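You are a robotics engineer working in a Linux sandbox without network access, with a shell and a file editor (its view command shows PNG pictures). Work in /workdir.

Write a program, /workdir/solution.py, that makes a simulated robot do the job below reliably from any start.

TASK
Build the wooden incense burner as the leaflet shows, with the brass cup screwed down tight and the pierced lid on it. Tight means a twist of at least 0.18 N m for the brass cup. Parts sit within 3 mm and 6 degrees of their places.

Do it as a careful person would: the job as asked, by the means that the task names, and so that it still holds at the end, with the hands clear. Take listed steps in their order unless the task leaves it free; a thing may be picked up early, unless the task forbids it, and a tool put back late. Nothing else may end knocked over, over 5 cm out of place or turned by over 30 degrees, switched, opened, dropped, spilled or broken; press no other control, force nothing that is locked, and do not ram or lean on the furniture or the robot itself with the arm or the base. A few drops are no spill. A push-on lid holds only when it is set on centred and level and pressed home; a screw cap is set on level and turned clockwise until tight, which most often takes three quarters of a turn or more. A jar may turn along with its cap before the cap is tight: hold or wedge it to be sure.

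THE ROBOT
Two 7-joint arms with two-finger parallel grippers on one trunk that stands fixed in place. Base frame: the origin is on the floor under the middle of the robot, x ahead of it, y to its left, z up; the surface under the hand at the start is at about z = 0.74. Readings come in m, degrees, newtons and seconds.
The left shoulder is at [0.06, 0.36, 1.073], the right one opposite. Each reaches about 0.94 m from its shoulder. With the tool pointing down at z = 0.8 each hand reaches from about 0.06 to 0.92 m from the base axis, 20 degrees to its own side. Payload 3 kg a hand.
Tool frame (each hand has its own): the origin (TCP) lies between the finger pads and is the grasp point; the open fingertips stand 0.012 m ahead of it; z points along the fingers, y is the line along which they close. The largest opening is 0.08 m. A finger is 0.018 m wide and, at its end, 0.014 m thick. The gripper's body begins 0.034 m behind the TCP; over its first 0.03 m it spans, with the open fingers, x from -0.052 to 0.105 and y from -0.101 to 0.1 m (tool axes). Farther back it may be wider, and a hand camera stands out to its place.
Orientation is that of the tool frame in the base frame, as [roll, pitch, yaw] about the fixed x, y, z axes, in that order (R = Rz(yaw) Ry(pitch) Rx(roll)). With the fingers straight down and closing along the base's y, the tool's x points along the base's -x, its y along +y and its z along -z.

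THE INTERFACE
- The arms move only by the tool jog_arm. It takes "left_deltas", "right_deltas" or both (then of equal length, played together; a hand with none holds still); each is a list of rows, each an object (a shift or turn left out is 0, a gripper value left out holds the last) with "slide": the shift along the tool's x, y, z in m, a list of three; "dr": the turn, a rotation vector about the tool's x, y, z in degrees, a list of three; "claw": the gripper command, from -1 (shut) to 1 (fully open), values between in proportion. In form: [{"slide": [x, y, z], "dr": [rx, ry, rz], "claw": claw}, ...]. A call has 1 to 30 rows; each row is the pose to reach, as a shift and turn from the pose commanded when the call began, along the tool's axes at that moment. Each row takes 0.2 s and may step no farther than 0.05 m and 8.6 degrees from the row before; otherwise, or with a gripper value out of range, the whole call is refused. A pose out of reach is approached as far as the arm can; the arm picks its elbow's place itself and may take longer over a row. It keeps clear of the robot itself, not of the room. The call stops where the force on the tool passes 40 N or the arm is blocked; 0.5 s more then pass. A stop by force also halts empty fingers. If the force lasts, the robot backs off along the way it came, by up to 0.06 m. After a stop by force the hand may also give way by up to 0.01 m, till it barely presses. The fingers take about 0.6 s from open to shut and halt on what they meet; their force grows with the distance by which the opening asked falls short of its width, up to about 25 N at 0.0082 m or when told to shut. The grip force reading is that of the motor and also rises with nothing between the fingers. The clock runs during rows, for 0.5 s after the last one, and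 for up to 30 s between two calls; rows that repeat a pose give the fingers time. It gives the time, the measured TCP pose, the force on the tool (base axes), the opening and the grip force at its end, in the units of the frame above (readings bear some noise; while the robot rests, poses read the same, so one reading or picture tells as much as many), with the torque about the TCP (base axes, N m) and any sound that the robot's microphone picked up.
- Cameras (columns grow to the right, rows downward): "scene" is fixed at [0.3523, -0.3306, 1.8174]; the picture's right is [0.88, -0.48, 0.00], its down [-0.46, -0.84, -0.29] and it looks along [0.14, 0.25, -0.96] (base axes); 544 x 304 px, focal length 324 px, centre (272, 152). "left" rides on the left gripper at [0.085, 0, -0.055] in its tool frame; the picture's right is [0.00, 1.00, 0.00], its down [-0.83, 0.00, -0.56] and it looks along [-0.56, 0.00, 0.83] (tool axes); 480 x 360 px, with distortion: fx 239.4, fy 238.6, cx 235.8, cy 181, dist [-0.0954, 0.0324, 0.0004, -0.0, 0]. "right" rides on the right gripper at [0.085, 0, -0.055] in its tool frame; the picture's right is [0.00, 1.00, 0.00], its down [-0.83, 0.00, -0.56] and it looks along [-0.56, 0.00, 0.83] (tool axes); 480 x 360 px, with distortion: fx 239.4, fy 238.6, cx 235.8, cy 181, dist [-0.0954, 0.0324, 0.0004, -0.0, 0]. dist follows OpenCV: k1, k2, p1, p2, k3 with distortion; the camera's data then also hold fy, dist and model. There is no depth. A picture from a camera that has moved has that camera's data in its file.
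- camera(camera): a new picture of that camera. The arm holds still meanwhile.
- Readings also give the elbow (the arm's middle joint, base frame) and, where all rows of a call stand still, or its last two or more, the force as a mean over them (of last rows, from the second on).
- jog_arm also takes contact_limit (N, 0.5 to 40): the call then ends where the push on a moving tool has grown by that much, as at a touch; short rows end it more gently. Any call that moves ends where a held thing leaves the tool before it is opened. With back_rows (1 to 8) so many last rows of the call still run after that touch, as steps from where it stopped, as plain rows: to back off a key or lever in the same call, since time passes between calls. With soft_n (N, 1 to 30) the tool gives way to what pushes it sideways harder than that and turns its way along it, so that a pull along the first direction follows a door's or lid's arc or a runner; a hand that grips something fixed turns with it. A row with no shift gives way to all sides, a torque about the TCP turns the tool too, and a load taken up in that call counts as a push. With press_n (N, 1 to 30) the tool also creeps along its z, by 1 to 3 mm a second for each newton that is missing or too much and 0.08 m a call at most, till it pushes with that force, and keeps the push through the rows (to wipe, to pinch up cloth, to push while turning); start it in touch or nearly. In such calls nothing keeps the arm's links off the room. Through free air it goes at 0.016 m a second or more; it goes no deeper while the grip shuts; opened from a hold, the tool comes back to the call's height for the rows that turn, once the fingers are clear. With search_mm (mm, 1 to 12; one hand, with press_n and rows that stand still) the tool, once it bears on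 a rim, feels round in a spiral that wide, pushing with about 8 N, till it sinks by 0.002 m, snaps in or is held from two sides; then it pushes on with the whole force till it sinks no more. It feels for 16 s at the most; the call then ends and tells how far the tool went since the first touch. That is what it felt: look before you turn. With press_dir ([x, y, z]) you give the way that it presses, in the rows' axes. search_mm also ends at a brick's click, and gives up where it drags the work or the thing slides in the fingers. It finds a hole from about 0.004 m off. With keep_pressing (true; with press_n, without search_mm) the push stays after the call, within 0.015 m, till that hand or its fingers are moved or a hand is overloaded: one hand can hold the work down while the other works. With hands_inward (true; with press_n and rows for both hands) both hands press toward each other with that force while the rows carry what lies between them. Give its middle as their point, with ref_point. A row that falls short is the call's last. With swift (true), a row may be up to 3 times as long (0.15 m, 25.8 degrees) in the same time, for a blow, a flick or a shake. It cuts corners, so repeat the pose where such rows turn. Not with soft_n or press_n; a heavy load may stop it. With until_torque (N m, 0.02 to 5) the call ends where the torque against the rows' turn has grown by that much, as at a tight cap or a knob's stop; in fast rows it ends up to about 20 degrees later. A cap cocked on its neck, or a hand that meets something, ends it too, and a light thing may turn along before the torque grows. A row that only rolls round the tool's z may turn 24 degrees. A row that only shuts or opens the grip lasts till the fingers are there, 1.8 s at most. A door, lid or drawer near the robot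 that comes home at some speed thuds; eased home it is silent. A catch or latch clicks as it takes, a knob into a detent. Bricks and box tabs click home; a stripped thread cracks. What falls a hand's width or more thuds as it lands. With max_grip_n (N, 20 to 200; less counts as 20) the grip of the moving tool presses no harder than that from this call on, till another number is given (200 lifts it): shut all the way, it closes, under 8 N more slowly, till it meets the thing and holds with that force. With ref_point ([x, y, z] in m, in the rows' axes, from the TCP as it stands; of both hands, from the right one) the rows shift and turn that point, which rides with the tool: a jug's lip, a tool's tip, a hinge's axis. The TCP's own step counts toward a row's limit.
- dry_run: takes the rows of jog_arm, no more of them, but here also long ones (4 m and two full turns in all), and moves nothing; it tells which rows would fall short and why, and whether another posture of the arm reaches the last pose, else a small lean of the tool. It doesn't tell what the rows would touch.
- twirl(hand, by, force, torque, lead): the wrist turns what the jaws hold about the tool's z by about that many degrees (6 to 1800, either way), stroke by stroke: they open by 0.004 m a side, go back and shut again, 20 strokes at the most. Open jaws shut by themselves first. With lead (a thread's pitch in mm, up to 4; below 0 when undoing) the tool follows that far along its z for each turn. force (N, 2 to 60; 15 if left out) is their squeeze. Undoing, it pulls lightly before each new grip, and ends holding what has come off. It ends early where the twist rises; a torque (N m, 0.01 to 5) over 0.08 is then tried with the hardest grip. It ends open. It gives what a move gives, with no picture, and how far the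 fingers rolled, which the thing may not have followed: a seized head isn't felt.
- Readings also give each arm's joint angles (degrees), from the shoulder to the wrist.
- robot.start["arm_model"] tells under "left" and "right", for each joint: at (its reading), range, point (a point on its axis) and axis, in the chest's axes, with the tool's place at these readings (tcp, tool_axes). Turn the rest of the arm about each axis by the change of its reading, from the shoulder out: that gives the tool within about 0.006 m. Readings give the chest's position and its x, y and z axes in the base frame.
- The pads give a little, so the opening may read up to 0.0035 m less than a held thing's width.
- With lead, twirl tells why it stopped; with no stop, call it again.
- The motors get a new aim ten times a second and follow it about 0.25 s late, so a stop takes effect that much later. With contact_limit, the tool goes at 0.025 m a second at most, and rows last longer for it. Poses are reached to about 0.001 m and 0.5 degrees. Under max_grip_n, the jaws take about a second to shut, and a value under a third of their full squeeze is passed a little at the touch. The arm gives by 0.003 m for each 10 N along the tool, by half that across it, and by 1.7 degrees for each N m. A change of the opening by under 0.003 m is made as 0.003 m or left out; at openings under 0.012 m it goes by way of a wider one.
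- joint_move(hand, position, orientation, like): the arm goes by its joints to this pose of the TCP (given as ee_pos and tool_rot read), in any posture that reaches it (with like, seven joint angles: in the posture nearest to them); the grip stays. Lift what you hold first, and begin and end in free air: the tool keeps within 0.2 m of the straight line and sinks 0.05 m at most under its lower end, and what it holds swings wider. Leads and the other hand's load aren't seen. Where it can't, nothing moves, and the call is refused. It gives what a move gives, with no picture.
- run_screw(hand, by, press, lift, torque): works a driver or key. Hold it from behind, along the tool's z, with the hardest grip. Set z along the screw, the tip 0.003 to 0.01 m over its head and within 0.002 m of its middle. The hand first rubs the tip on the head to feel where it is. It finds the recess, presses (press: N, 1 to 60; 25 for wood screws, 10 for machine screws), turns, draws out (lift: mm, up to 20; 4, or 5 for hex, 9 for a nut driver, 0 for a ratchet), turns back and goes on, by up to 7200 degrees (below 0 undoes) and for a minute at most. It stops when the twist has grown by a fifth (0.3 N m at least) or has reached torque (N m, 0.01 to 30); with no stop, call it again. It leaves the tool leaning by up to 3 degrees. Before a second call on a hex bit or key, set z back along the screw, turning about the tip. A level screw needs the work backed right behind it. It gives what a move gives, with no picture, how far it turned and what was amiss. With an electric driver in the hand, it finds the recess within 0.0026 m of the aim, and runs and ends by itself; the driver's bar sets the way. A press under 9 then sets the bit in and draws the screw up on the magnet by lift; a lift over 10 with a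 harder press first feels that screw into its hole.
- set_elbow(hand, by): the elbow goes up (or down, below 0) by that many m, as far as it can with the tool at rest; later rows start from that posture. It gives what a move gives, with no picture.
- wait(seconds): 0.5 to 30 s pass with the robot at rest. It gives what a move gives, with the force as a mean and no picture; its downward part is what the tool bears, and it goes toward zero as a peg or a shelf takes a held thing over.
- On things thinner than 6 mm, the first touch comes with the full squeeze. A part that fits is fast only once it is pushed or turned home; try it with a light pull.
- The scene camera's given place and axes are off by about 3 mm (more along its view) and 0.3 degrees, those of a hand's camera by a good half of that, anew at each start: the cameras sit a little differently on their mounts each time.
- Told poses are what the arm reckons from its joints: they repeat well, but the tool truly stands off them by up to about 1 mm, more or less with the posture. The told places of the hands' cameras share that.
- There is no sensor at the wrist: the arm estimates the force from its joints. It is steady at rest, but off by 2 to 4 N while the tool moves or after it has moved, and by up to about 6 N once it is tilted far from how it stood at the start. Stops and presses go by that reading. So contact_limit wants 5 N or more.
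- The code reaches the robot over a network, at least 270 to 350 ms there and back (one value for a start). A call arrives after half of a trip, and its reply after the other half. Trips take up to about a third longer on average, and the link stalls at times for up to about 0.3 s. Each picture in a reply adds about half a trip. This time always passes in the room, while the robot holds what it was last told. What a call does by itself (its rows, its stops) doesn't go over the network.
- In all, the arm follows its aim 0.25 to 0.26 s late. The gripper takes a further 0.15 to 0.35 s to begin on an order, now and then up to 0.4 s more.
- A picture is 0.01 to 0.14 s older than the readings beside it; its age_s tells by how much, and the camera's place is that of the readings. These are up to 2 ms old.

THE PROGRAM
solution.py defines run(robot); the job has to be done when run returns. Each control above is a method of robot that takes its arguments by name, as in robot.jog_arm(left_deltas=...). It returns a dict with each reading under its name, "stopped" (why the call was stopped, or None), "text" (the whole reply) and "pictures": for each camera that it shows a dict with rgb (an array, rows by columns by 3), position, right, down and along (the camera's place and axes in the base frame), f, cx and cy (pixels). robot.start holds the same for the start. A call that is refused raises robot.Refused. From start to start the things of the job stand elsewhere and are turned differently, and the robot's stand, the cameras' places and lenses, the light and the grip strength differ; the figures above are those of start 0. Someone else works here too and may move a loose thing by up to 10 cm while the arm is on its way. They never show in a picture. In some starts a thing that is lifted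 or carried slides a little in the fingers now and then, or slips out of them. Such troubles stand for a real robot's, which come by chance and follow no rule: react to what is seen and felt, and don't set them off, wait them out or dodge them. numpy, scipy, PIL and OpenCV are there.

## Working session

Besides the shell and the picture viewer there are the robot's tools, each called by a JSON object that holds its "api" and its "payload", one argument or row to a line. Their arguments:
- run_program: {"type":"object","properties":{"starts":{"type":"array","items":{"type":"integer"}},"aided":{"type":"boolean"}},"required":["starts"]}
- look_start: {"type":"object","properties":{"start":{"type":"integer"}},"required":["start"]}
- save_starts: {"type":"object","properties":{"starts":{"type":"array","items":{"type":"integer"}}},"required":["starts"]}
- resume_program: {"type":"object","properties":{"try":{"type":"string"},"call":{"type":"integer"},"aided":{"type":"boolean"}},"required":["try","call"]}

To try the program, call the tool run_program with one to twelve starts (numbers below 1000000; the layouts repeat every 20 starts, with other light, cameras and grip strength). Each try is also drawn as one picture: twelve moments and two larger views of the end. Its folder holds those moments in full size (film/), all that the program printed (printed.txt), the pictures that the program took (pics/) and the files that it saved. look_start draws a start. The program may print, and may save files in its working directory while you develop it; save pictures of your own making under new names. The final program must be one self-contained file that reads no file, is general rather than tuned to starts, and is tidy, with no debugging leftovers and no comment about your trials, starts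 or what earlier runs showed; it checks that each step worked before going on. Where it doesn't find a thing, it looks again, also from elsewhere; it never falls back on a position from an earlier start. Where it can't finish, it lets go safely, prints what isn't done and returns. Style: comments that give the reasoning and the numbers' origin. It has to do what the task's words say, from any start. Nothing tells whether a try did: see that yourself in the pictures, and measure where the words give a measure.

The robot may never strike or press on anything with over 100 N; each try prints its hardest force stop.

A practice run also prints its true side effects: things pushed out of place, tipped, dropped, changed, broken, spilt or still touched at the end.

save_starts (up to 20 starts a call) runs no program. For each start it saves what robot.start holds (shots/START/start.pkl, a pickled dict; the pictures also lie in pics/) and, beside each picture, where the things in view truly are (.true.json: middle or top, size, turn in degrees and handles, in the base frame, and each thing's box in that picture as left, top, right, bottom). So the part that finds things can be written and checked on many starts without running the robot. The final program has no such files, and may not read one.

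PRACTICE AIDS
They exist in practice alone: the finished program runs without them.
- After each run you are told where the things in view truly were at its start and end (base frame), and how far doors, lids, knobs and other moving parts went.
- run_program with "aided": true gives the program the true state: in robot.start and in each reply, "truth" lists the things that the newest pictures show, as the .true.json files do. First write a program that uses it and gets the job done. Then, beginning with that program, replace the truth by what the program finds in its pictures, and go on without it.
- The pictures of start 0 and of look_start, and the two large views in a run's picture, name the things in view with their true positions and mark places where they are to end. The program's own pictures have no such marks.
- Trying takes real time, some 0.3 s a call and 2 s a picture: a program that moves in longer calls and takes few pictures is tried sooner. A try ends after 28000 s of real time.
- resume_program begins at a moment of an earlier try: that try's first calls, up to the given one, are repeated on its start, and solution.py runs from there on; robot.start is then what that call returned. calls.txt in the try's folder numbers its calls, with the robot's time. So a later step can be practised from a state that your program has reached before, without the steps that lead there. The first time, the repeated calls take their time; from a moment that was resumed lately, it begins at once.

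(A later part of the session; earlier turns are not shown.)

```bash
cd /workdir && sed -n 255,520p src/e_build.py
```

```text
        if gap <= 0:
            return np.inf
        # The elbow nears its stops unless the wrist is 0.4 to 0.72 m from the shoulder.
        strain = abs(length(backed(tool, WRIST_BACK).p - hand.shoulder) - 0.56) - 0.16
        failures = sum(difference(tool, failed) < 20 for failed in self.failed)
        # A far turn of the wrist takes the whole arm round with it, the more the hand leans.
        wound = abs(wrist - 25 * hand.side) / 25 * max(1, angle_between(tool.axis, -UP) / 8 - 2)
        cramped = 60 * ramp(hand.wrist_gap(tool, points), 0.03, 0) + 40 * ramp(gap, 3 * MM, 0)
        # A knock against the foot can jolt the pillars out of it.
        knocks = len(option.sweep) and KDTree(points).query(option.sweep)[0].min() < 4 * MM
        return (option.penalty - min(gap / MM, 20) + wound + cramped + 200 * max(strain, 0)
                + 30 * failures + 100 * knocks)

    def choose(self, options, height, without=None):
        """The best option that the hand can get to, down from that height; or None."""
        points = self.table.obstacles(without)
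        ranked = sorted(((self.cost(option, points), option) for option in options),
                        key=lambda entry: entry[0])
        for cost, option in ranked[:40]:
            tool = option.tool
            if cost < np.inf and self.hand.reaches(above(option, height), backed(tool, 0.07), tool):
                log('choose', self.hand.name, round(cost, 1), round(self.hand.wrist_turn(option.tool)), option.tool, sum(c < np.inf for c, _ in ranked))  #DEV
                self.chosen = [tool]
                return option
        log('no choice', self.hand.name, sum(c < np.inf for c, _ in ranked))  #DEV
        return None

    # ------------------------------------------------------------ carrying

    def least_heights(self, poses, floor):
        """How low the hand can pass each pose, with itself and its part above the floor."""
        hand, part = self.hand, self.grip(SHAPES[self.part].dots)
        points = self.table.tall_obstacles()
        tree, heights = KDTree(points), []
        for tool in poses:
            lowest = min(table_gap(tool, hand.width), tool(part)[:, 2].min() - TABLE_Z)
            tool = tool.raised(floor - lowest)
            # Over its hole, a pillar is 28 mm from the rod and a finger 13 mm.
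            while tool.height < HIGH and (tree.query(tool(part))[0].min() < 22 * MM
                                          or clearance(tool, hand.width, points) < 10 * MM
                                          or hand.wrist_gap(tool, points) < 30 * MM):
                tool = tool.raised(10 * MM)
            heights.append(tool.height)
        return np.array(heights)

    def sidestep(self, tool):
        """A pillar waits beside its hole: one that falls right into it can wedge and spring out."""
        outward = unit((tool.p - self.table.last_seen["burner"].pose.p) * [1, 1, 0])
        return outward * (15 * MM if self.part == "pillar" else 0)

    def lift(self, aside):
        self.hand.rise(self.least_heights([self.hand.aim.shifted(aside)], LOW)[0], aside)

    def way_to(self, goal, floor):
        """Poses that take the held part to above the goal, as low as what is in the way allows."""
        def way_through(points):
            stations = [Pose(point, goal.R).at_height(hand.aim.height) for point in points]
            poses = [hand.aim, *hand.route(stations, 0.025)]
            least = self.least_heights(poses, floor)
            least[0] = max(least[0], hand.aim.height)
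            # Up a step early and down a step late, by 20 mm a step.
            steps = abs(np.subtract.outer(*[np.arange(len(poses))] * 2))
            heights = (least - 20 * MM * np.maximum(steps - 1, 0)).max(1)
            return [*map(Pose.at_height, poses, heights), goal.at_height(least[-1])]

        hand, centre = self.hand, self.table.last_seen["burner"].pose.p
        rounds = [points for points in detours(hand.aim.p, goal.p, centre, 0.09)
                  if points and all(map(hand.at_ease, points))]
        # Rather round the burner than over it: from twice the height, a pillar that slips does
        # several times the harm, and may bounce off the table.
        return min((way_through([*points, goal.p]) for points in [[], *rounds]),
                   key=lambda way: sum(pose.height ** 4 for pose in way))

    # ------------------------------------------------------------ picking up, setting down

    def fetch(self, name):
        """Takes a part; one that doesn't stand upright is first stood on the table."""
        for _ in range(4):
            if self.pick(name).pose.tilt < 2:
                return
            self.set_down()
        raise Setback(f"the {name} won't stand")

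    def pick(self, name):
        """Grips a part and lifts it; gives the part as it stood."""
        known, option = self.hover_over(name)
        thing, option = self.close_in(name, known, option)
        hand = self.hand
        lying = thing.pose.tilt > LYING and name != "crown"
        hand.creep(option.tool, 4 * MM if lying else 0)              # a fingertip meets the table
        hand.grip(0)
        log('grip', name, hand.width, hand.pose.inverse() @ thing.pose)  #DEV
        least = 4 * MM if lying else option.width - 6 * MM           # the pads give
        if not least < hand.width < option.width + 2 * MM:
            self.let_go(option.opening)
            self.table.tumbled.add(name)
            raise Setback(f"the fingers didn't close on the {name}")
        grip = hand.pose.inverse() @ thing.pose
        if lying and hand.width < 20 * MM:                           # it now lies along the pads
            grip = Pose(R=swing(grip.axis, grip.axis * [1, 0, 1])) @ grip
        if name == "pillar" and grip.inverse().p[2] < 35 * MM:
            grip = grip @ END_OVER_END
        self.part, self.grip, self.taken = name, grip, hand.pose
        # Soon away from over the rack, where a falling pillar would knock the others about.
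        aside = (-0.06, 0, 0) if known in self.table.racked else option.aside
        self.table.remove(name, known)
        self.lift(aside)
        return thing

    def hover_over(self, name):
        """Goes above a part and looks; follows it if someone has moved it meanwhile."""
        self.locate(name)
        height = self.carry_height() + 30 * MM
        for _ in range(4):
            known = self.table.things.get(name)
            fallen = known and name != "crown" and (name == "pillar" or known.pose.tilt > LYING)
            perched = known and known.pose.height > PERCHED
            if fallen and not perched:
                self.pin_down(name)
            thing, option = self.choose_grasp(name, height)
            self.hand.travel(above(option, height), option.opening)
            if (fallen or perched) and thing not in self.table.racked:
                return thing, option
            self.look("rack" if thing in self.table.racked else name)
            expected = thing.middle
            thing = min(self.loose(name), key=lambda p: length(p.middle - expected), default=None)
            if thing is None:
                break
            shift = (thing.middle - expected) * [1, 1, 0]
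            option = option._replace(tool=option.tool.shifted(shift))
            if length(shift) < 8 * MM and room(option, self.table.obstacles(thing)) > 0:
                return thing, option
        raise Moved(f"the {name} isn't where it was")

    def choose_grasp(self, name, height):
        """Best with the hand that reaches both the part and the burner with ease."""
        for thing in self.loose(name):
            ends = thing.pose, self.table.last_seen["burner"].pose
            for hand in sorted(self.hands, key=lambda hand: max(map(hand.stretch, ends))):
                self.use(hand)
                option = self.choose(grasps(name, thing.pose), height, thing)
                if option:
                    return thing, option
        if name == "pillar" and name in self.table.things:
            self.make_room(self.table.things[name])
        else:
            self.table.pass_over(name)
        raise Setback(f"neither hand had a free way to the {name}")

    def make_room(self, pillar):
        """Moves the loose part that hems a fallen pillar in, if there is one."""
        gaps = {name: length(thing.middle - pillar.middle)
                for name, thing in self.table.things.items() if name in SEATS}
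        if min(gaps.values(), default=1) < 0.11:
            self.pick(min(gaps, key=gaps.get))
            self.set_down()
        else:
            self.table.pass_over("pillar")

    def close_in(self, name, thing, option):
        """A last look from 35 mm before the grip; gives the part and the grip as seen there."""
        self.hand.go(backed(option.tool, 70 * MM))
        self.hand.creep(backed(option.tool, 35 * MM))
        seen = self.table.close_up(self.hand.look(), name, thing)
        log('close', name, seen)  #DEV
        if seen.score < FOUND or length(seen.middle - thing.middle) > 8 * MM:
            raise Moved(f"the {name} isn't where it was")
        nearest = min(grasps(name, seen.pose), key=lambda new: difference(new.tool, option.tool))
        if difference(nearest.tool, option.tool) > 25:
            raise Moved(f"the {name} has turned")
        self.hand.go(backed(nearest.tool, 30 * MM))
        return seen, nearest

    def release_opening(self):
        return min(self.hand.width + 11 * MM, 0.08)

    def let_go(self, opening):
        self.part = None
        self.hand.grip(opening)
        self.hand.go(backed(self.hand.aim, 40 * MM), step=10 * MM)

    def resting_places(self):
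        """A spread of good spots for the held part, each with how unwelcome it is."""
        burner = self.table.last_seen["burner"].pose
        builders = [hand for hand in self.hands if hand.stretch(burner) < REACH]
        radius = length(SHAPES[self.part].corners[:, :2]).max()
        places = []
        for spot, gap in self.table.free_spots():
            if gap > radius + 25 * MM and self.hand.at_ease(spot):
                cramped = max(radius + 0.1 - gap, 0) / MM        # room for a hand at any yaw
                handy = any(hand.at_ease(spot) for hand in builders)
                way = length((spot - self.hand.pose.p)[:2])
                places.append((spot, cramped + 20 * way + 60 * (not handy)))
        return sorted(places, key=lambda place: place[1])[:60:2]

    def ways_to_set_down(self, lean):
        """Poses of the hand, at that lean, in which the held part just touches a free spot."""
        corners = self.grip(SHAPES[self.part].corners)
        for spot, penalty in self.resting_places():
            outward = unit((spot - self.hand.shoulder) * [1, 1, 0])
            for yaw in range(0, 360, 30):
                tool = hand_pose(spot, yaw, lean)
                # Leaning outward, away from the shoulder, is what the wrist does best.
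                yield Option(tool.raised(TABLE_Z - tool(corners)[:, 2].min()),
                             self.release_opening(), penalty - 20 * tool.axis @ outward)

    def choose_set_down(self, height):
        """Upright, or tilted no more than it recovers from; else where it can be stood up next."""
        lean = yaw_and_lean(self.grip.inverse())[1]
        for slack in RIGHTS_ITSELF[self.part]:
            eased = lean - unit(lean) * min(slack, length(lean))
            option = self.choose(self.ways_to_set_down(eased), height)
            if option:
                return option
        points = self.table.obstacles()
        options = []
        lean = yaw_and_lean(self.taken)[1]
        if (self.taken @ self.grip).tilt > UPSIDE_DOWN:
            lean = (0, -30, 0)                           # onto its side, as far as the camera lets
        for option in self.ways_to_set_down(lean):
            next_grasp = next(iter(grasps(self.part, option.tool @ self.grip)))
            options.append(option._replace(penalty=option.penalty + self.cost(next_grasp, points)))
        # With no room anywhere else, it goes back to where it was.
        return self.choose(options, height) or Option(self.taken, self.release_opening())

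    def set_down(self):
        """Puts the held part on a free spot of the table and looks how it stands."""
        hand, name = self.hand, self.part
        option = self.choose_set_down(LOW + 55 * MM)
        tool = option.tool
        hand.follow([*self.way_to(tool, LOW), tool.raised(30 * MM)])     # it may have slid so far
        hand.feel(tool.raised(-1.5 * MM), 8)
        log('down', hand.pose, hand.reading('wrist_force'), hand.reply['stopped'])  #DEV
        self.table.put(name, tool @ self.grip)
        self.let_go(option.opening)
        upright = hand_pose(tool.p, yaw_and_lean(tool)[0])
        hand.travel(upright.at_height(self.carry_height() + 55 * MM))
        self.look(name)
        hand.unwind()

    # ------------------------------------------------------------ joining

    def hover_at(self, seat):
        """Carries the part over a seat and looks; gives the seat, turned as suits the hand."""
        yaws = range(0, 360, 90) if self.part == "crown" else np.arange(22.5, 360, 45)
        seats = [seat @ Pose(R=turn(UP, yaw)) for yaw in yaws]
        if self.part != "crown":
            self.grip = without_spin(self.grip, Pose(R=DOWN))
        floor = LOW if self.part == "pillar" else self.carry_height()
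        for _ in range(5):
            hold = self.grip.inverse()
            pose = self.find("burner").pose
            option = self.choose([Option(pose @ place @ hold, self.release_opening(), seat=place)
                                  for place in seats], floor + hold.p[2])
            if not option:
                raise Setback(f"held like this, the {self.part} can't be brought to its seat")
            way = self.way_to(option.tool.shifted(self.sidestep(option.tool)), floor)
            log('way', *[f'{length((t.p - pose.p)[:2]) / MM:.0f}@{t.height / MM:.0f}' for t in way])  #DEV
            afar = [tool for tool in way if length((tool.p - pose.p)[:2]) > 0.12]
            if floor == LOW and length((way[0].p - pose.p)[:2]) > 0.18:
                self.hand.follow(afar)               # someone may have moved the burner in the way
                self.look()
                continue
            self.hand.follow(way)
            self.look("burner")
            if "burner" in self.table.things:
```

```bash
cd /workdir && cat src/d_table.py; cat xb.sh xs.py xr.py
```

```text
# ---------------------------------------------------------------- what stands on the table

# The width of each thing's patch of colour, and the yaws from which a search for it sets out.
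SEARCHES = {"burner": (0.11, (0, 30, 60)), "crown": (0.11, (0, 30, 60)),
            "rack": (0.1, (0, 45, 90, 135)), "cup": (0.05, (0,)), "lid": (0.05, (0,)),
            "pillar": (0.03, ())}
# The tilts at which a part that has fallen can come to rest, by itself or leaning on something.
TUMBLED = {"pillar": (0, 90), "crown": (15, 35, 55, 75), "cup": (71, 90, 165, 180),
           "lid": (100, 117)}
LYING, UPSIDE_DOWN = 15, 150         # the tilts from which on a part counts as that
# What a part's lowest point can rest on: the table; a hole in or the top of the rack or the foot.
FLOORS = np.array([0, 16, 26, 46, 56]) * MM
PERCHED = 0.11                       # any higher, a part lies on the crown, on no known floor
PILLAR_SHOWS = 0.25                  # fitted to an empty seat, a pillar scores under 0.1


class Table:
    """The things last seen on the table, by name; "burner" is the foot and all that is on it."""

    def __init__(self):
        self.shapes = {name: SHAPES.get(name, SHAPES["foot"]) for name in SEARCHES}
        self.sought = set(SEARCHES)
        self.things = {}
        self.last_seen = {}      # also holds the things that have since been lost from sight
        self.racked = []         # the pillars that stand in the rack
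        self.strays = []         # fallen pillars besides the one among the things
        self.tumbled = set()     # names of parts that may have fallen
        self.white = np.zeros(GRID.shape[:2], bool)
        self.paint = np.zeros(GRID.shape[:2], bool)

    def lookalikes(self, name):
        """The other things of wood or brass, whose pixels might be taken for that part's."""
        things = [thing for other, thing in self.things.items() if other not in ("rack", name)]
        return self.racked + self.strays + things

    def bare_rack(self):
        """The rack without its pillars, as a list that is empty while it is out of sight."""
        return [Thing(SHAPES["bare rack"], thing.pose)
                for name, thing in self.things.items() if name == "rack"]

    def others(self, name=None):
        return self.lookalikes(name) + (self.bare_rack() if name != "rack" else [])

    def may_lean(self, name):
        """Only the crown is large enough for one picture to tell its tilt, to about a degree."""
        return name == "crown" and name in self.tumbled

    def update(self, view, wanted=None, held=()):
        """Takes in a picture.  The wanted thing is forgotten unless this picture shows it."""
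        self.white |= from_above(view, view.white) > 0.5
        self.paint |= from_above(view, view.paint) > 0.5
        before, things = self.things, {}
        # Things of one size and colour compete for a place; the large may hide the small.
        for rivals in (("burner", "crown", "rack"), ("cup", "lid")):
            screens = [*held, *things.values()]
            claims = [(name, thing) for name in rivals if name in self.sought for thing
                      in self.candidates(view, name, before.get(name), name == wanted, screens)]
            for name, thing in sorted(claims, key=lambda claim: -claim[1].score):
                taken = any(length((thing.middle - things[other].middle)[:2])
                            < 0.3 * (SEARCHES[name][0] + SEARCHES[other][0])
                            for other in things if other in rivals)
                if name not in things and not taken:
                    things[name] = thing
        self.things = things
        if "rack" in things:
            self.count_racked(view, before.get("rack"), wanted in ("rack", "pillar"), held)
        else:
            self.racked = []
        if "pillar" in self.sought & self.tumbled:
            self.find_strays(view, before.get("pillar"), wanted == "pillar", held)
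        self.last_seen.update(things)

    def count_racked(self, view, old, wanted, held):
        """From afar some pillars are missed, so those seen before are only dropped for a reason."""
        [rack] = self.bare_rack()
        view.ground = np.maximum(view.ground, convex_mask(view, rack.shape, rack.pose))
        moved = not old or length(rack.pose.p - old.pose.p) > 8 * MM
        if moved or (wanted and view.share_of(rack) > 0.3):
            self.racked = []
        for pillar in pillars_in(view, rack, RACK_SEATS, held):
            new = all(length(pillar.middle - known.middle) > 23 * MM for known in self.racked)
            if new and pillar.score > FOUND:
                self.racked.append(pillar)

    def find_strays(self, view, old, wanted, held):
        """Looks for fallen pillars; of several, the one to be fetched stays the same."""
        earlier, self.strays = self.strays, []
        screens = [*held, *self.others("pillar")]
        if "burner" in self.things:
            mark_bare_wood(view, Thing(SHAPES["foot's top"], self.things["burner"].pose), screens)
            view.ground = np.maximum(view.ground, view.bare_wood)
        unseen = [stray for stray in earlier if not view.would_show(stray, screens)]
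        strays = distinct(view, self.candidates(view, "pillar", old, wanted, held) + unseen)
        if old:
            strays.sort(key=lambda stray: length(stray.middle - old.middle))
        if strays:
            self.things["pillar"], *self.strays = strays[:4]

    def find_perched(self, views, name):
        """Looks for a cup or a lid that has fallen into the crown or onto the cup."""
        burner, shape = self.last_seen["burner"], SHAPES[name]
        for view in views:
            mark_bare_wood(view, burner)
        guesses = [Thing(shape, shape.resting(burner.pose.p + turn(UP, yaw)[:, 0] * 0.03, yaw, tilt,
                                              SCREWED_DOWN.p[2]))
                   for yaw in burner.pose.yaw + np.arange(45, 360, 90) for tilt in (0, 60, 120)]
        part = triangulate(views, [(guess.middle + UP, guess) for guess in guesses],
                           self.lookalikes(name), self.others(name))
        log('perched', part, (part.middle / MM).round(1))  #DEV
        self.things.pop(name, None)
        if part.score > FOUND:
            self.things[name] = grounded(shape, part.pose)

    def candidates(self, view, name, old, wanted, screens):
        """The places where a thing may be now; old is where it was, if that is known."""
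        width, yaws = SEARCHES[name]
        attitudes = [(yaw, 0) for yaw in yaws]
        if name in self.tumbled:
            attitudes += [(yaw, tilt) for tilt in TUMBLED.get(name, ())
                          for yaw in range(0, 360 if tilt % 180 else 1, 45)]
            if name in ("crown", "pillar"):          # else taken as a piece of what they touch
                screens = [*screens, *self.lookalikes(name)]
        freedom = LOOSE if self.may_lean(name) else ON_TABLE
        found = detect(view, self.shapes[name], width, attitudes, screens, freedom)
        if name == "burner" and name in self.last_seen:
            found = [self.right_way_round(view, thing, screens) for thing in found[:3]]
        if old:
            screens = [*screens, *self.others(name)]
            start = grounded(self.shapes[name], old.pose)
            found.append(measure(view, start, MEASURED, screens, WIDE))
            if not (wanted or view.would_show(old, screens)):
                found.append(old)
        return [thing for thing in found if thing.score > FOUND]

    def right_way_round(self, view, burner, screens):
        """Of the square foot's four turns: nearest the last or, if moved, by its pillars."""
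        last = self.last_seen["burner"].pose
        turns = sorted((burner.pose @ Pose(R=turn(UP, angle)) for angle in (0, 90, 180, 270)),
                       key=partial(difference, last))
        if difference(last, turns[0]) > 15:
            pillars = pillars_in(view, Thing(SHAPES["foot"], burner.pose), PILLAR_SEATS, screens)
            seen = [pillar.middle for pillar in pillars if pillar.score > PILLAR_SHOWS]
            turns.sort(key=lambda pose: sum(length(pose(burner.shape.dots) - point).min() > 15 * MM
                                            for point in seen))
        return measure(view, Thing(burner.shape, turns[0]), MEASURED, screens, (4, 2))

    def refit(self, view, name, others=()):
        """Measures a thing close up that may have turned on the spot; None if it isn't there."""
        old = grounded(self.shapes[name], self.things[name].pose)
        for angle in (0, -12, -24, 12, -36, 24, -48, 36):
            start = Thing(old.shape, old.pose @ Pose(R=turn(UP, angle)))
            seen = measure(view, start, MEASURED, others, WIDE)
            if seen.score > FOUND:
                self.things[name] = self.last_seen[name] = seen
                return seen
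        return None

    def close_up(self, view, name, thing):
        """Measures a loose part just before it is gripped."""
        screens = [other for other in self.others(name) if other is not thing]
        if self.may_lean(name):
            thing = fit([view], thing, LOOSE, screens, WIDE)
        start = grounded(thing.shape, thing.pose)
        fits = [measure(view, start, ON_TABLE, screens, WIDE)]
        if name == "pillar" and start.pose.tilt > LYING:
            # It may only seem to lean, and the edge of what it lies against can draw the fit aside.
            for spot in start.middle + ring_of(6, 3 * MM, 0):
                flat = Thing(start.shape, start.shape.resting(spot, bearing(start.pose.axis), 90))
                fits.append(measure(view, flat, ON_TABLE, screens, (10, 5, 2)))
        seen = max(fits, key=lambda one: one.score)
        if name != "crown":
            seen.pose = without_spin(seen.pose, start.pose)
        return seen

    def remove(self, name, part):
        """Forgets a part that has been lifted."""
        if part in self.racked:
            self.racked.remove(part)
        else:
            self.things.pop(name, None)

    def put(self, name, pose):
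        """Notes a part that has been set down."""
        if name == "pillar" and name in self.things:
            self.strays.append(self.things[name])
        self.tumbled.add(name)
        self.things[name] = Thing(SHAPES[name], pose)

    def pass_over(self, name):
        """Forgets a part that can't be got at; another fallen pillar may take its place."""
        self.things.pop(name, None)
        if name == "pillar" and self.strays:
            self.things[name] = self.strays.pop()

    def forget_strays_on_foot(self):
        strays = self.strays + [thing for name, thing in self.things.items() if name == "pillar"]
        self.strays = [stray for stray in strays if stray.pose.height < FOOT_TOP - 2 * PEG]
        self.pass_over("pillar")

    def model_burner(self, shape):
        self.shapes["burner"] = self.last_seen["burner"].shape = shape

    def add_to_burner(self, name, seat):
        self.model_burner(self.shapes["burner"] + SHAPES[name].placed(seat))

    def leaflet(self):
        """Points on its face, which rises from the white patch's front, 30 degrees backward."""
        # White with paint all round it is a gleam, and with none before it, the robot itself.
        behind_paint = np.maximum.accumulate(self.paint) & ~binary_fill_holes(self.paint)
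        sheet = (self.white & behind_paint).astype(np.uint8)
        sheet = cv2.morphologyEx(sheet, cv2.MORPH_OPEN, np.ones((2, 5), np.uint8))
        columns = np.flatnonzero(sheet.any(0))
        edge = GRID[sheet.argmax(0)[columns], columns] - [2 * CELL, 0, 0]    # lost to the grid
        return np.concatenate([edge + [0.55 * h, 0, h] for h in np.arange(0, 0.27, 0.012)])

    def obstacles(self, without=None):
        points = [thing.pose(thing.shape.dots) for thing in self.others() if thing is not without]
        return np.concatenate([self.leaflet(), *points])

    def tall_obstacles(self):
        """What a low carry could meet, with room for an unseen pillar anywhere in the rack."""
        tops = [(rack.pose @ seat @ END_OVER_END).p
                for rack in self.bare_rack() for seat in RACK_SEATS]
        points = np.vstack([self.obstacles(), *tops])
        return points[points[:, 2] > TABLE_Z + 65 * MM]

    def free_spots(self):
        """Places on the paint, 40 mm apart and well off its edges, and the room round each."""
        bare = cv2.blur(self.paint.astype(np.float32), (31, 31)) > 0.75
        bare &= (GRID[..., 0] > 0.37) & (abs(GRID[..., 1]) < 0.48)
        spots = GRID[::8, ::8][bare[::8, ::8]]
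        return zip(spots, KDTree(self.obstacles()[:, :2]).query(spots[:, :2])[0])


def grounded(shape, pose):
    """The thing set exactly on its floor, and exactly upright or lying if it is nearly so.

    That keeps errors from adding up from fit to fit.
    """
    upright = 3 if shape is SHAPES["crown"] else LYING
    for axis, slack in ((UP, upright), (unit(pose.axis * [1, 1, 0]), 6), (-UP, 6)):
        if axis @ pose.axis > np.cos(np.radians(slack)):
            pose = Pose(pose.p, swing(pose.axis, axis) @ pose.R)
    gaps = TABLE_Z + FLOORS - pose(shape.corners)[:, 2].min()
    return Thing(shape, pose if pose.height > PERCHED else pose.raised(min(gaps, key=abs)))


def pillars_in(view, base, seats, held=()):
    """A pillar fitted to each seat, whether there is one or not."""
    places = [Thing(SHAPES["pillar"], base.pose @ seat) for seat in seats]
    return [measure(view, place, SEATED, [base, *held, *(p for p in places if p is not place)])
            for place in places]


#!/bin/bash
cd /workdir; echo "$1" > /tmp/p.py; ./build.sh "xs.py xr.py /tmp/p.py" >/dev/null

def show(tag, r, h='left', near=None):
    if 'time_s' in r: print(tag, r['time_s'], r[h+'_ee_pos'], r[h+'_tool_rot'], 'F', r[h+'_wrist_force'], r[h+'_moment'], 'w', r[h+'_grip_width'], r[h+'_grip_force'], [l[:90] for l in r['text'].split('\n') if l.startswith(('heard','stopped'))])
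    for t in r.get('truth') or []:
        if near is not None and np.linalg.norm(np.subtract(t['centre'][:2], near)) < 0.1: print('    ', tag, t['name'], t['centre'], t['yaw'], t['tilt'])
def bare_hand(robot, name='left'):
    h = Hand.__new__(Hand); h.robot, h.name, h.reply, h.side = robot, name, robot.start, 1 if name=='left' else -1
    h.shoulder = np.array([.06,.36*h.side,1.073]); h.aim, h.samples = h.pose, 1
    return h

def resumed(robot, later, xy, yaw, tumbled):
    robot.jog_arm(left_deltas=[{'claw': 1}], right_deltas=[{'claw': 1}])
    robot.start = dict(robot.wait(seconds=0.5)); robot.start['pictures'] = {h: robot.camera(camera=h)['pictures'][h] for h in ('left', 'right')}
    robot.start['left_joint angles'] = [14.7, -4.1, 5.1, 134.8, 0.5, 49.2, 19.4]; robot.start['right_joint angles'] = [4.9, -23.1, 4.5, 148.0, 2.3, 55.0, 8.0]
    robot.start['arm_model'] = {'left': {'point': [[.06, .36, 0]]}, 'right': {'point': [[.06, -.36, 0]]}}
    b = Builder(_Spy(robot)); sh = sum(map(SHAPES['pillar'].placed, PILLAR_SEATS), SHAPES['foot'])
    if 'crown' not in later: sh = sh + SHAPES['crown'].placed(SEATS['crown'])
    if 'screwing' not in later: sh = sh + SHAPES['cup'].placed(SCREWED_DOWN)
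    b.table.shapes['burner'] = sh; b.table.things['burner'] = b.table.last_seen['burner'] = Thing(sh, Pose([*xy, TABLE_Z], turn(UP, yaw)), 0.8)
    b.holes, b.later, b.table.tumbled = [], later, set(tumbled); b.table.sought = {'burner', 'rack', *later}
    for h in b.hands: b.table.update(h.view_of(robot.start['pictures'][h.name]))
    b.survey = lambda: None
    return b
def only(name, *idx):
    global lying_grasps
    full, orig, picks = LYING_HOLDS[name], lying_grasps, [0]
    pick = Builder.pick
    def p(s, n):
        r = pick(s, n); picks[0] += 1; return r
    def g(n, pose):
        LYING_HOLDS[name] = full if picks[0] else [full[i] for i in idx]
        return orig(n, pose)[0 if picks[0] else 1:]
    lying_grasps = g; Builder.pick = p
def auto(robot):
    p = robot.start['left_ee_pos'], robot.start['right_ee_pos']; t = robot.start['time_s']
    A, B = ['crown', 'cup', 'screwing', 'lid'], ['cup', 'screwing', 'lid']
    cases = {361.4: (A, (.531, .078), 76.3, ['crown']), 236.5: (A, (.406, .0935), -1.9, ['crown']), 277.5: (B, (.629, .0715), 21.3, ['cup']), 285.6: (B, (.4605, .0715), 7.6, ['cup'])}
    b = resumed(robot, *cases[min(cases, key=lambda k: abs(k - t))])
    print(b.insist(b.advance), b.todo()); b.hand.park()
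def pillars(robot, xy, yaw, filled, hand=0):
    b = resumed(robot, ['crown', 'cup', 'screwing', 'lid'], xy, yaw, ['pillar'])
    b.holes = [s for k, s in enumerate(PILLAR_SEATS) if k not in filled]; b.counted = False; b.hand = b.hands[hand]
    b.table.model_burner(sum((SHAPES['pillar'].placed(PILLAR_SEATS[k]) for k in filled), SHAPES['foot']))
    return b
```

```bash
cd /workdir && ls runs | tail -30; sed -n '657p;656p' runs/070_start16/calls.txt | cut -c1-200; sed -n '192,193p' runs/066_start9/calls.txt | cut -c1-200; sed -n '118,135p' runs/066_start19/calls.txt | cut -c1-200; cat runs/066_start19/printed.txt | head -30; cat lp.py t32.py
```

```text
063_start6
064_start10
065_start10
066_start1
066_start11
066_start12
066_start16
066_start18
066_start19
066_start3
066_start9
067_start16
068_start16
069_start18
070_start16
071_start400
071_start401
071_start402
071_start403
071_start404
071_start405
071_start406
071_start411
071_start412
071_start413
071_start414
071_start419
072_start16
073_start3
074_start9
656 1073.6 s jog_arm
657 1074.0 s camera
192 319.5 s jog_arm
193 319.8 s camera
118 177.3 s jog_arm
119 179.8 s jog_arm
120 180.1 s dry_run
121 183.3 s jog_arm
122 183.6 s camera
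123 186.3 s jog_arm
124 187.8 s jog_arm
125 189.0 s jog_arm
126 191.3 s jog_arm
127 191.6 s camera
128 194.7 s jog_arm
129 198.8 s jog_arm
130 199.1 s camera
131 202.6 s jog_arm
132 203.0 s camera
133 207.2 s jog_arm
134 207.6 s camera
135 210.2 s jog_arm
123 Setback: INJECTED slip.
155 Setback: the right hand has met something.
173 Setback: the right hand has met something.
187 Setback: the pillar isn't where it seemed to be.
199 Setback: the right hand has met something.
213 Setback: the pillar isn't where it seemed to be.
221 Setback: the pillar isn't where it seemed to be.
234 Setback: the pillar isn't where it seemed to be.
245 Setback: the right hand has met something.
263 Setback: the pillar isn't where it seemed to be.
280 Setback: the pillar isn't where it seemed to be.
293 Setback: the pillar isn't where it seemed to be.
304 Setback: the right hand has met something.
318 Setback: the pillar isn't where it seemed to be.
329 Setback: the right hand has met something.
334 Not done: pillar, pillar, pillar, crown, cup, screwing, lid.
import sys,re
d,a,b=sys.argv[1],int(sys.argv[2]),int(sys.argv[3]); pat=sys.argv[4] if len(sys.argv)>4 else 'pinned|choose|no choice|grip|down|PRINT|UNWIND|INJECT'
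tr=''
for l in open(f'runs/{d}/log.txt'):
    n=int(l.split()[0]); l=l.rstrip()
    if ' truth ' in l: tr=' '.join('%d,%d,%d/%d'%(*[x*1000 for x in t[1]],t[3]) for t in eval('['+l.split('truth')[1].replace(') (','),(')+']'))
    if a<=n<=b and re.search(pat,l):
        if 'pinned' in l:
            m=re.match(r'(\d+) pinned \(\S+ \S+ \S+ (y\S+ t\S+)\) (\[.*\])',l); l=f'{m[1]} pin {" ".join(m[3].split())} {m[2]} T {tr}'; tr=''
        if ' down ' in l: l=l.split(' [')[0]+(' touch' if 'stopped' in l else '')
        print(re.sub(r'(\d{3})\.\d',r'\1',l.replace(' pillar',''))[:140])
from t10 import *
ims=[]
for a in sys.argv[1:]:
    d,n=a.split(':'); v=ld(glob.glob(f'runs/{d}/{int(n):03d}?.pkl')[0]); ims.append(draw(v,[],1,txt=a))
tile(ims,3,'v/a.png')
```

```bash
cd /workdir && cat src/b_vision.py
```

```text
# ---------------------------------------------------------------- pictures

# A finger's side view as (outward from its pad's face, along the tool) in mm, in two convex
# pieces and about 1 mm too large; the fingers are 18 to 21 mm wide.
FINGER_PIECES = ([(-0.5, 9.7), (14.5, 9.7), (15.5, -7), (-0.5, -7)],
                 [(8, -6), (16, -5), (27, -24), (27, -36), (13, -36)])
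# The pad's face toward the camera (x), its thickness, and its front and back end (z), in mm.
PAD = [8.75, 8.9, 9.0, -6.2]
# A point on the palm's edge, which fills a picture's last rows and is as grey as the rack.
PALM_EDGE = np.array([32, 45, -36]) * MM


def ramp(x, zero, one):
    return np.clip((x - zero) / (one - zero), 0, 1)


def sample(image, uv):
    uv = uv.astype(np.float32)
    flat = uv.reshape(len(uv), -1, 2)
    values = cv2.remap(image, flat[..., 0], flat[..., 1], cv2.INTER_CUBIC,
                       borderMode=cv2.BORDER_REPLICATE)
    return values.reshape(uv.shape[:-1] + image.shape[2:])


class View:
    """One picture with its camera; tool and opening tell where the fingers hide it."""

    def __init__(self, picture, tool=None, opening=0.0, mount_error=(0, 0, 0)):
        axes = np.array([picture["right"], picture["down"], picture["along"]], float).T
        self.pose = Pose(picture["position"], Rotation.from_matrix(axes).as_matrix())
        self.focal = np.array([picture["f"], picture.get("fy", picture["f"])])
        self.centre = np.array([picture["cx"], picture["cy"]])
        self.dist = np.array(picture.get("dist", np.zeros(5)), float)
        self.rgb = np.asarray(picture["rgb"], np.float32)
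        self.size = np.array(self.rgb.shape[1::-1])
        self.tool, self.opening = tool, opening
        self.free = np.ones(self.rgb.shape[:2], np.uint8)
        self.bare_wood = np.zeros(self.rgb.shape[:2], bool)      # marked while a fallen part is sought
        if tool is not None:
            self.pose = self.pose.shifted(tool.R @ mount_error)
            self._mask_hand()
        self._read_colours()

    def _mask_hand(self):
        for side in (-1, 1):
            for piece in FINGER_PIECES:
                points = [(x * MM, side * (self.opening / 2 + y * MM), z * MM)
                          for y, z in piece for x in (-10.5, 10.5)]
                outline = cv2.convexHull(self.project(self.tool(points)).astype(np.float32))
                cv2.fillConvexPoly(self.free, outline.round().astype(np.int32), 0)
        self.free[int(self.project(self.tool(PALM_EDGE))[1]):] = 0
        self.free = cv2.erode(self.free, np.ones((3, 3), np.uint8))

    def _read_colours(self):
        """The green paint of the table serves as the reference for cast and brightness.

        The limits lie between the materials' hues: about 20 for wood, 45 for brass, 100 for paint.
        """
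        smooth = cv2.GaussianBlur(self.rgb, (0, 0), 1.0)
        r, g, b = smooth.transpose(2, 0, 1)
        paint = (g > 1.12 * r) & (g > 1.2 * b) & (g > 35) & (self.free > 0)
        usual = np.array([80, 110, 66], np.float32)
        gain = usual / np.median(smooth[paint], axis=0) if paint.mean() > 0.02 else usual / usual
        hue, sat, val = cv2.split(cv2.cvtColor(smooth * gain, cv2.COLOR_RGB2HSV))
        hue = wrap(hue)
        lit = ramp(val, 12, 24)
        self.paint = ramp(hue, 62, 78) * ramp(hue, 170, 150) * ramp(sat, 0.15, 0.25) * lit
        # What a loose part can lie on: the paint and the finger-wide patches where it has worn off.
        self.ground = cv2.morphologyEx(self.paint, cv2.MORPH_CLOSE, np.ones((31, 31), np.uint8))
        self.white = ramp(sat, 0.3, 0.22) * ramp(val, 110, 135)
        wood = ramp(hue, -5, 5) * ramp(hue, 38, 29) * ramp(sat, 0.2, 0.3) * lit
        yellow = ramp(hue, 26, 34) * ramp(hue, 80, 66) * lit
        brass = yellow * ramp(sat, 0.5, 0.62)
        gleam = yellow * ramp(sat, 0.08, 0.15) * ramp(val, 110, 135)
        brass = np.maximum(brass, gleam * cv2.dilate(brass, np.ones((9, 9))))
        grey = ramp(sat, 0.32, 0.22) * ramp(val, 165, 135) * ramp(val, 25, 40)
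        # The wood carries brass trim, brass mirrors the wood, and pillars stand on the rack.
        self.likeness = {WOOD: np.minimum(wood + 0.8 * brass, 1),
                         BRASS: np.minimum(brass + 0.4 * wood, 1),
                         GREY: np.minimum(grey + 0.5 * brass, 1)}
        # Edges are sought in brightness and two colour differences, because brass in the
        # shade is no darker than the paint.  The root evens out contrast in dark corners.
        r, g, b = np.sqrt(cv2.GaussianBlur(self.rgb, (0, 0), 0.6) * gain + 8).transpose(2, 0, 1)
        self.tones = cv2.merge([0.3 * r + 0.59 * g + 0.11 * b, r - g, 0.35 * (r + g) - 0.7 * b])

    def project(self, points):
        c = (np.asarray(points, float) - self.pose.p) @ self.pose.R
        x, y = (np.clip(c[..., k] / np.maximum(c[..., 2], 1e-3), -9, 9) for k in (0, 1))
        k1, k2, p1, p2, k3 = self.dist
        rr = np.minimum(x * x + y * y, 2.5)      # the lens formula only holds inside the picture
        scale = 1 + rr * (k1 + rr * (k2 + rr * k3))
        u = x * scale + 2 * p1 * x * y + p2 * (rr + 2 * x * x)
        v = y * scale + p1 * (rr + 2 * y * y) + 2 * p2 * x * y
        return np.stack([u, v], axis=-1) * self.focal + self.centre

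    def shows(self, uv):
        inside = ((uv > 2) & (uv < self.size - 3)).all(-1)
        u, v = np.moveaxis(np.clip(uv.round(), 0, self.size - 1).astype(int), -1, 0)
        return inside & (self.free[v, u] > 0)

    def share_of(self, thing):
        return self.shows(self.project(thing.pose(thing.shape.dots))).mean()

    def would_show(self, thing, screens):
        """Whether a thing is so near and so plainly in view that it couldn't be missed."""
        return (self.share_of(thing) > 0.95 and length(thing.middle - self.pose.p) < 0.42
                and not (screens and self.hidden(thing.middle[None], screens)[0]))

    def front_faces(self, things):
        """Corners (from the camera), normals, materials and owners of the faces turned to it."""
        found = []
        for index, thing in enumerate(things):
            quads = thing.pose(thing.shape.quads) - self.pose.p
            normals = thing.shape.normals @ thing.pose.R.T
            keep = ((quads[:, 0] * normals).sum(1) < 0) & ((quads @ self.pose.axis).min(1) > 0.01)
            found.append((quads[keep], normals[keep], thing.shape.stuff[keep],
                          np.full(keep.sum(), index)))
        return [np.concatenate(column) for column in zip(*found)]

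    def hidden(self, points, things):
        quads, normals, _, _ = self.front_faces(things)
        rays = points - self.pose.p
        rays = (rays - 1.5 * MM * unit(rays)).astype(np.float32)     # no edge hides itself
        behind = rays @ normals.T.astype(np.float32) < (quads[:, 0] * normals).sum(1)
        for k in range(4):
            wall = unit(np.cross(quads[:, k - 1], quads[:, k])).astype(np.float32)
            behind &= rays @ wall.T <= 1e-7
        return behind.any(1)

    def outline(self, thing, others=(), spacing=3.0):
        """Points along the visible edges of a thing, with the edges' normals in the picture."""
        shape = thing.shape
        to_eye = thing.pose.inverse()(self.pose.p) - shape.edges.mean(1)
        front = (shape.sides * to_eye[:, None]).sum(2) > 0
        ends = thing.pose(shape.edges[(front.sum(1) == 1) | (shape.sharp & front.all(1))])
        uv = self.project(ends)
        spans = np.minimum(length(uv[:, 1] - uv[:, 0]), 300) + 1e-9
        total = np.cumsum(spans)
        along = np.arange(0.5, total[-1], max(spacing, total[-1] / 900))
        k = np.searchsorted(total, along)
        way = ends[k, 1] - ends[k, 0]
        points = ends[k, 1] - way * ((total[k] - along) / spans[k])[:, None]
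        keep = self.shows(self.project(points))
        keep[keep] = ~self.hidden(points[keep], [thing, *others])
        return points[keep], self.across(points[keep], way[keep])

    def across(self, points, ways):
        tangent = unit(self.project(points + 0.1 * MM * unit(ways)) - self.project(points))
        return tangent[:, ::-1] * [1, -1]

    def edges_near(self, uv, normals, reach):
        """The four clearest edges along each normal: offsets in pixels and weights (0 to 1)."""
        offsets = np.arange(-reach - 1, reach + 1.25, 0.5)
        tangents = normals[:, ::-1] * [-1, 1]
        line = uv[:, None] + normals[:, None] * offsets[:, None]
        strips = [sample(self.tones, line + k * tangents[:, None]) for k in (-1.3, 0, 1.3)]
        tones = sum(strips) / 3
        slope = length(tones[:, 2:] - tones[:, :-2])
        skew = length(strips[2] - strips[0])[:, 2:-2] / 2.6      # edges that run another way
        before, peak, after = slope[:, :-2], slope[:, 1:-1], slope[:, 2:]
        height = np.where((peak > before) & (peak >= after), peak - 1.5 * skew, 0)
        curvature = np.maximum(2 * peak - before - after, 1e-6)
        place = offsets[2:-2] + 0.25 * (after - before) / curvature      # the top of a parabola
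        best = np.argsort(-height, axis=1)[:, :4]
        height = np.take_along_axis(height, best, 1)
        place = np.where(height > 0, np.take_along_axis(place, best, 1), 0)
        return place, ramp(height, 0.1, 0.55)    # grain and wood figure stay below 0.15


# ---------------------------------------------------------------- fitting models to pictures

def settle(residuals, weights, jacobian, prior, drift, reach):
    """Least squares in which each model point picks its own edge, ever more strictly.

    prior is the expected size of each unknown, drift how far they have gone already.
    """
    step = np.zeros(jacobian.shape[1])
    stiffness = 1 / np.asarray(prior, float) ** 2
    for width in np.geomspace(reach / 2, max(reach / 6, 0.6), 8):
        miss = residuals - (jacobian @ step)[:, None]
        belief = weights * np.exp(-0.5 * (miss / width) ** 2)
        belief /= belief.sum(1, keepdims=True) + 0.25
        trust = 0.3 / width ** 2                 # neighbouring points err together
        normal = trust * (jacobian.T * belief.sum(1)) @ jacobian + np.diag(stiffness)
        pull = trust * jacobian.T @ (belief * miss).sum(1) - stiffness * (drift + step)
        step += np.linalg.solve(normal, pull)
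    return step


# How freely a fit may move a thing: mm along and degrees about x, y, z.
ON_TABLE = (30, 30, 0.3, 0.01, 0.01, 30)
MEASURED = (10, 10, 2, 0.15, 0.15, 10)           # height and tilt soak up the camera's errors
LOOSE = (10, 10, 10, 15, 15, 15)
SEATED = (5, 5, 1, 0.7, 0.7, 2)
# In the tool's axes; a held part can only slide and swing along the pads.
HELD_FAST = (1, 0.7, 0.7, 0.1, 0.1, 0.1)
HELD_SLID = (3, 1, 12, 0.1, 0.1, 0.1)
HELD_SWUNG = (8, 1, 12, 2, 12, 2)
# How far each round of a fit looks for edges, in pixels; close up, 20 are about 10 mm.
WIDE = (20, 10, 5, 2)
# A thing shows well over half of its edges; chance lends a misplaced model about a third.
FOUND = 0.45


def edge_equations(view, thing, others, reach, frame):
    """For each point of the outline: the edges near it, and how each motion would shift it."""
    points, normals = view.outline(thing, others, 2.0 if reach < 4 else 3.5)
    if len(points) < 12:
        return None
    uv = view.project(points)
    motions = [axis * MM for axis in frame.R.T]
    motions += [np.radians(np.cross(axis, points - frame.p)) for axis in frame.R.T]
    jacobian = np.stack([((view.project(points + 0.1 * m) - uv) * normals).sum(1) * 10
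                         for m in motions], axis=1)
    return *view.edges_near(uv, normals, reach), jacobian


def fit(views, thing, freedom, others=(), reaches=(8, 4, 2), frame=None):
    """Moves a thing until its edges lie on the pictures'; frame gives the axes of freedom."""
    frame = frame or Pose(thing.middle)
    thing = Thing(thing.shape, thing.pose)
    drift = np.zeros(6)
    for reach in reaches:
        equations = [edge_equations(view, thing, others, reach, frame) for view in views]
        if not any(equations):
            return thing
        residuals, weights, jacobian = map(np.concatenate, zip(*filter(None, equations)))
        step = settle(residuals, weights, jacobian, freedom, drift, reach)
        drift += step
        shift = frame.R @ step[:3] * MM
        motion = Pose(frame.p + shift, rotmat(frame.R @ step[3:]))
        thing.pose = motion @ thing.pose.shifted(-frame.p)
        frame = frame.shifted(shift)
    thing.score = edge_score(residuals - (jacobian @ step)[:, None], weights)
    return thing


def edge_score(offsets, weights):
    """The share of a model's points that have a clear edge within about a pixel."""
    return (ramp(weights, 0.05, 0.45) * ramp(abs(offsets), 1.5, 0.7)).max(1).mean()


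def shows_through(view, thing, screen):
    """The score of those edges of a thing which the screen would hide, if it were there."""
    points, normals = view.outline(thing, spacing=2.0)
    behind = view.hidden(points, [screen])
    if behind.sum() < 8:
        return 0.0
    return edge_score(*view.edges_near(view.project(points[behind]), normals[behind], 2))


def mount_error(view):
    """How far the camera sits off its told place (tool axes), from where it shows the pads.

    The open pads are black, so the right offset has dark just inside four of their edges.
    """
    x, thick, front, back = PAD
    points, outward = [], []
    for side in (-1, 1):
        inner, outer = side * (view.opening / MM / 2 + np.array([0, thick]))
        for a, b, out in (((x, outer, front), (x, outer, back), (0, side, 0)),
                          ((x, outer, back), (-x, outer, back), (0, side, 0)),
                          ((x, inner, front), (x, outer, front), UP),
                          ((-x, inner, back), (-x, outer, back), -UP)):
            points += list(np.linspace(a, b, 12)[2:-2])
            outward += [out] * 8
    grid = np.mgrid[-8:9, -8:9, -8:9].reshape(3, -1).T
    brightness = view.tones[..., 0].copy()
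    best = np.zeros(3)
    for step in (1.0, 0.2):
        shifts = best + step * grid
        dark, light = (sample(brightness, view.project(view.tool(
            (points + gap * np.array(outward) - shifts[:, None]) * MM))) for gap in (-0.5, 0.5))
        best = shifts[np.tanh((light - dark) / 3).sum(1).argmax()]
    return best * MM


def fringe(mask):
    gap = cv2.distanceTransform((mask == 0).astype(np.uint8), cv2.DIST_L2, 3)
    return (gap > 1.5) & (gap < 6)


def silhouettes(view, things):
    """A picture of the first thing's materials, with OTHER for the rest and for the fingers."""
    quads, _, stuff, owner = view.front_faces(things)
    corners = (view.project(quads + view.pose.p) * 16).round().astype(np.int32)
    canvas = np.zeros(view.free.shape, np.uint8)
    for k in np.argsort(-length(quads).max(1)):
        cv2.fillConvexPoly(canvas, corners[k], OTHER if owner[k] else int(stuff[k]), shift=4)
    canvas[view.free == 0] = OTHER
    return canvas


def colour_agreement(view, thing, others):
    """Near 1 if the thing's pixels show its materials and the pixels round it don't."""
    canvas = silhouettes(view, [thing, *others])
    own = (canvas > 0) & (canvas < OTHER)
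    if own.sum() < 40:
        return 0.0
    inside = sum(view.likeness[kind][canvas == kind].sum() for kind in view.likeness) / own.sum()
    outside = (view.likeness[thing.shape.stuff[0]] * (canvas == 0))[fringe(own)].mean()
    return float(ramp(inside, 0.3, 0.8) * ramp(outside, 0.8, 0.1))


def measure(view, thing, freedom, others=(), reaches=(8, 4, 2)):
    """A fit whose score also counts the colours and how much of the thing is in the picture."""
    thing = fit([view], thing, freedom, others, reaches)
    if thing.score:
        thing.score *= colour_agreement(view, thing, others) * ramp(view.share_of(thing), 0.1, 0.4)
    return thing


def measure_held(view, shape, grip, others):
    """A part between the fingers, which was last seen at grip (its pose in the tool's frame)."""
    def fitted(freedom, reaches, drop=0):
        start = Thing(shape, (view.tool @ grip).raised(-drop * MM))
        return fit([view], start, freedom, others, reaches, view.tool)

    # A picture tells a small, shiny part's lean only to 3 degrees, whereas it stood exactly
    # upright when it was gripped: it takes a much better fit to believe that it has swung.
    doubt = 0.12 if shape.stuff[0] == BRASS else -0.02
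    guesses = [(fitted(HELD_FAST, (4, 2)), 0)]
    guesses += [(fitted(HELD_SLID, (12, 5, 2), drop), 0.03) for drop in range(-12, 25, 6)]
    guesses += [(fitted(HELD_SWUNG, (14, 8, 4, 2), drop), doubt) for drop in (0, 8, 16)]
    log('hyp', *[round(float(max(g[0].score for g in guesses[i:j])), 2) for i, j in ((0, 1), (1, 8), (8, 11))])  #DEV
    return max(guesses, key=lambda guess: guess[0].score - guess[1])[0]


# ---------------------------------------------------------------- searching a whole picture

# The part of the table that either hand reaches, as a grid of 5 mm cells.
CELL = 5 * MM
GRID = np.stack(np.meshgrid(np.arange(0.15, 0.95, CELL), np.arange(-0.7, 0.7, CELL), [TABLE_Z],
                            indexing="ij"), axis=-1)[:, :, 0]


def from_above(view, image, height=0.0):
    uv = view.project(GRID + UP * height)
    return sample(image, uv) * view.shows(uv)


def blobs(view, image, height, width):
    """Places on the table where a patch of about that width stands out in image."""
    plan = from_above(view, image, height)
    sigma = width / CELL / 3
    contrast = cv2.GaussianBlur(plan, (0, 0), sigma) - cv2.GaussianBlur(plan, (0, 0), 2.5 * sigma)
    ground = cv2.GaussianBlur(from_above(view, view.ground, height), (0, 0), 2.5 * sigma)
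    peaks = (ground > 0.1) & (contrast > 0.12) & (contrast == cv2.dilate(contrast, np.ones((9, 9))))
    return GRID[peaks][np.argsort(-contrast[peaks])][:, :2]


def convex_mask(view, shape, pose):
    hull = cv2.convexHull(view.project(pose(shape.body)).astype(np.float32))
    return cv2.fillConvexPoly(np.zeros_like(view.free), (hull * 16).astype(np.int32), 1, shift=4)


def mark_bare_wood(view, thing, screens=()):
    """Notes where a thing's wood should show: brass there is something that lies on it."""
    covered = (silhouettes(view, [thing, *screens]) != WOOD).astype(np.uint8)
    view.bare_wood = cv2.dilate(covered, np.ones((3, 3), np.uint8)) == 0


def unexplained(view, things):
    """The pixels that show neither the fingers nor any of the things, but for marked wood."""
    if not things:
        return view.free > 0
    return (cv2.dilate(silhouettes(view, things), np.ones((5, 5), np.uint8)) == 0) | view.bare_wood


def evidence_for(shape, view, pixels):
    """Above 0 where those pixels have the shape's colour, below where they don't."""
    return (view.likeness[shape.stuff[0]] - 0.45) * pixels


def cover(evidence, shape, pose_at, place, angles):
    """Shifts and turns a shape until it covers the most evidence (a picture for each view)."""
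    def pose(q):
        return pose_at(q[:len(place)] * MM, *q[len(place):])

    def worth(q):
        masks = {view: convex_mask(view, shape, pose(q)) for view in evidence}
        return sum(cv2.mean(evidence[view], mask)[0] * cv2.countNonZero(mask)
                   for view, mask in masks.items())

    best = np.r_[place / MM, angles]
    most = worth(best)
    for size in (12, 6, 3, 1.5):
        for step in np.tile(np.eye(len(best)) * size, (len(place) + (size > 6), 1)):
            for guess in (best + step, best - step):
                value = worth(guess)
                if value > most:
                    most, best = value, guess
    return most, pose(best)


def likely_places(view, shape, width, pixels):
    """Where patches of the shape's colour show, each with the height of a floor under it."""
    image = view.likeness[shape.stuff[0]] * pixels
    image[view.bare_wood & (image < 0.5)] = 0     # bare wood passes for brass by 0.4
    height = min(shape.dots[:, 2].mean(), width / 2)
    for xy in blobs(view, image, height, width)[:5]:
        yield xy, 0
        # The same patch may be nearer on its line of sight, over the foot.
        eye = view.pose
        nearer = xy + (eye.p[:2] - xy) * FOOT_TOP / (eye.height - height)
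        uv = view.project(np.r_[nearer, TABLE_Z + FOOT_TOP] + ring_of(12, 20 * MM, 0))
        if sample(view.bare_wood.astype(np.float32), uv).any():
            yield nearer, FOOT_TOP


def detect(view, shape, width, attitudes, others=(), freedom=ON_TABLE):
    """Every place where the shape may rest in one of the attitudes (yaw, tilt)."""
    pixels = unexplained(view, others)
    evidence = {view: evidence_for(shape, view, pixels)}
    found = []
    for xy, floor in likely_places(view, shape, width, pixels):
        covers = [cover(evidence, shape, partial(shape.resting, tilt=tilt, floor=floor), xy, [yaw])
                  for yaw, tilt in attitudes]
        for worth, pose in sorted(covers, key=lambda entry: -entry[0])[:3]:
            # The ground round it tells a real part from those printed on the leaflet.
            mask = convex_mask(view, shape, pose)
            around = fringe(mask) & pixels
            on_ground = view.ground[around].sum() / max(around.sum(), 1)
            if worth > 0 and on_ground > 0.25:
                rough = Thing(shape, pose)
                found += [measure(view, start, MEASURED, others, (4, 2))
                          for start in (rough, fit([view], rough, freedom, others, (12, 6)))]
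                # On a pillar 10 pixels wide, gleams outshine the edges: its colour has to do.
                if width < 0.04 and length(pose.p - view.pose.p) < 0.48:
                    agreement = (colour_agreement(view, rough, others) * ramp(on_ground, 0.3, 0.55)
                                 * ramp(pixels[mask > 0].mean(), 0.3, 0.6))
                    least = 0.75 if floor else 0.5       # what wood can feign there, or elsewhere
                    found.append(Thing(shape, pose, FOUND + 0.14 * (agreement - least)))
    # Tilted at will and half out of the picture, a model fits the room's furniture too.
    found = [thing for thing in found if thing.pose.tilt < 3 or view.share_of(thing) > 0.75]
    return sorted(found, key=lambda thing: -thing.score)


def distinct(view, things):
    """Of things that claim the same pixels, only the one that fits best."""
    kept, taken = [], np.zeros_like(view.free)
    for thing in sorted(things, key=lambda thing: -thing.score):
        mask = convex_mask(view, thing.shape, thing.pose)
        if (mask & taken).sum() <= 0.3 * mask.sum():
            kept.append(thing)
            taken |= mask
    return kept


def triangulate(views, sightings, lookalikes, others):
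    """Places a part in space from several pictures, to about 2 mm and 2 degrees.

    A sighting is a camera's place and the part as fitted from there; if it lies higher than
    was supposed, it is nearer on the same line of sight.
    """
    def pose_at(seen, middle, yaw, tilt):
        R = turn(UP, yaw) @ turn(np.cross(UP, seen.pose.axis), tilt) @ seen.pose.R
        return Pose(middle, R) @ Pose(-shape.middle)

    def fitted(pose):
        return fit(views, Thing(shape, pose), LOOSE, others, (10, 5, 2))

    shape = sightings[0][1].shape
    evidence = {view: evidence_for(shape, view, unexplained(view, lookalikes)) for view in views}
    covers = [cover(evidence, shape, partial(pose_at, seen),
                    seen.middle + unit(eye - seen.middle) * nearer * MM, [0, 0])
              for eye, seen in sightings for nearer in (0, 20, 40, 60)]
    first = best = fitted(max(covers, key=lambda entry: entry[0])[1])
    # Against the foot's wood and brass its colour misleads, so a poor fit is tried at other angles.
    for _ in range(6):
        if best.score > FOUND + 0.1:
            return best
        best = max((fitted(pose_at(best, best.middle, yaw, tilt))
                    for yaw in (-20, 0, 20) for tilt in (-20, 0, 20)), key=lambda one: one.score)
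    return first
```

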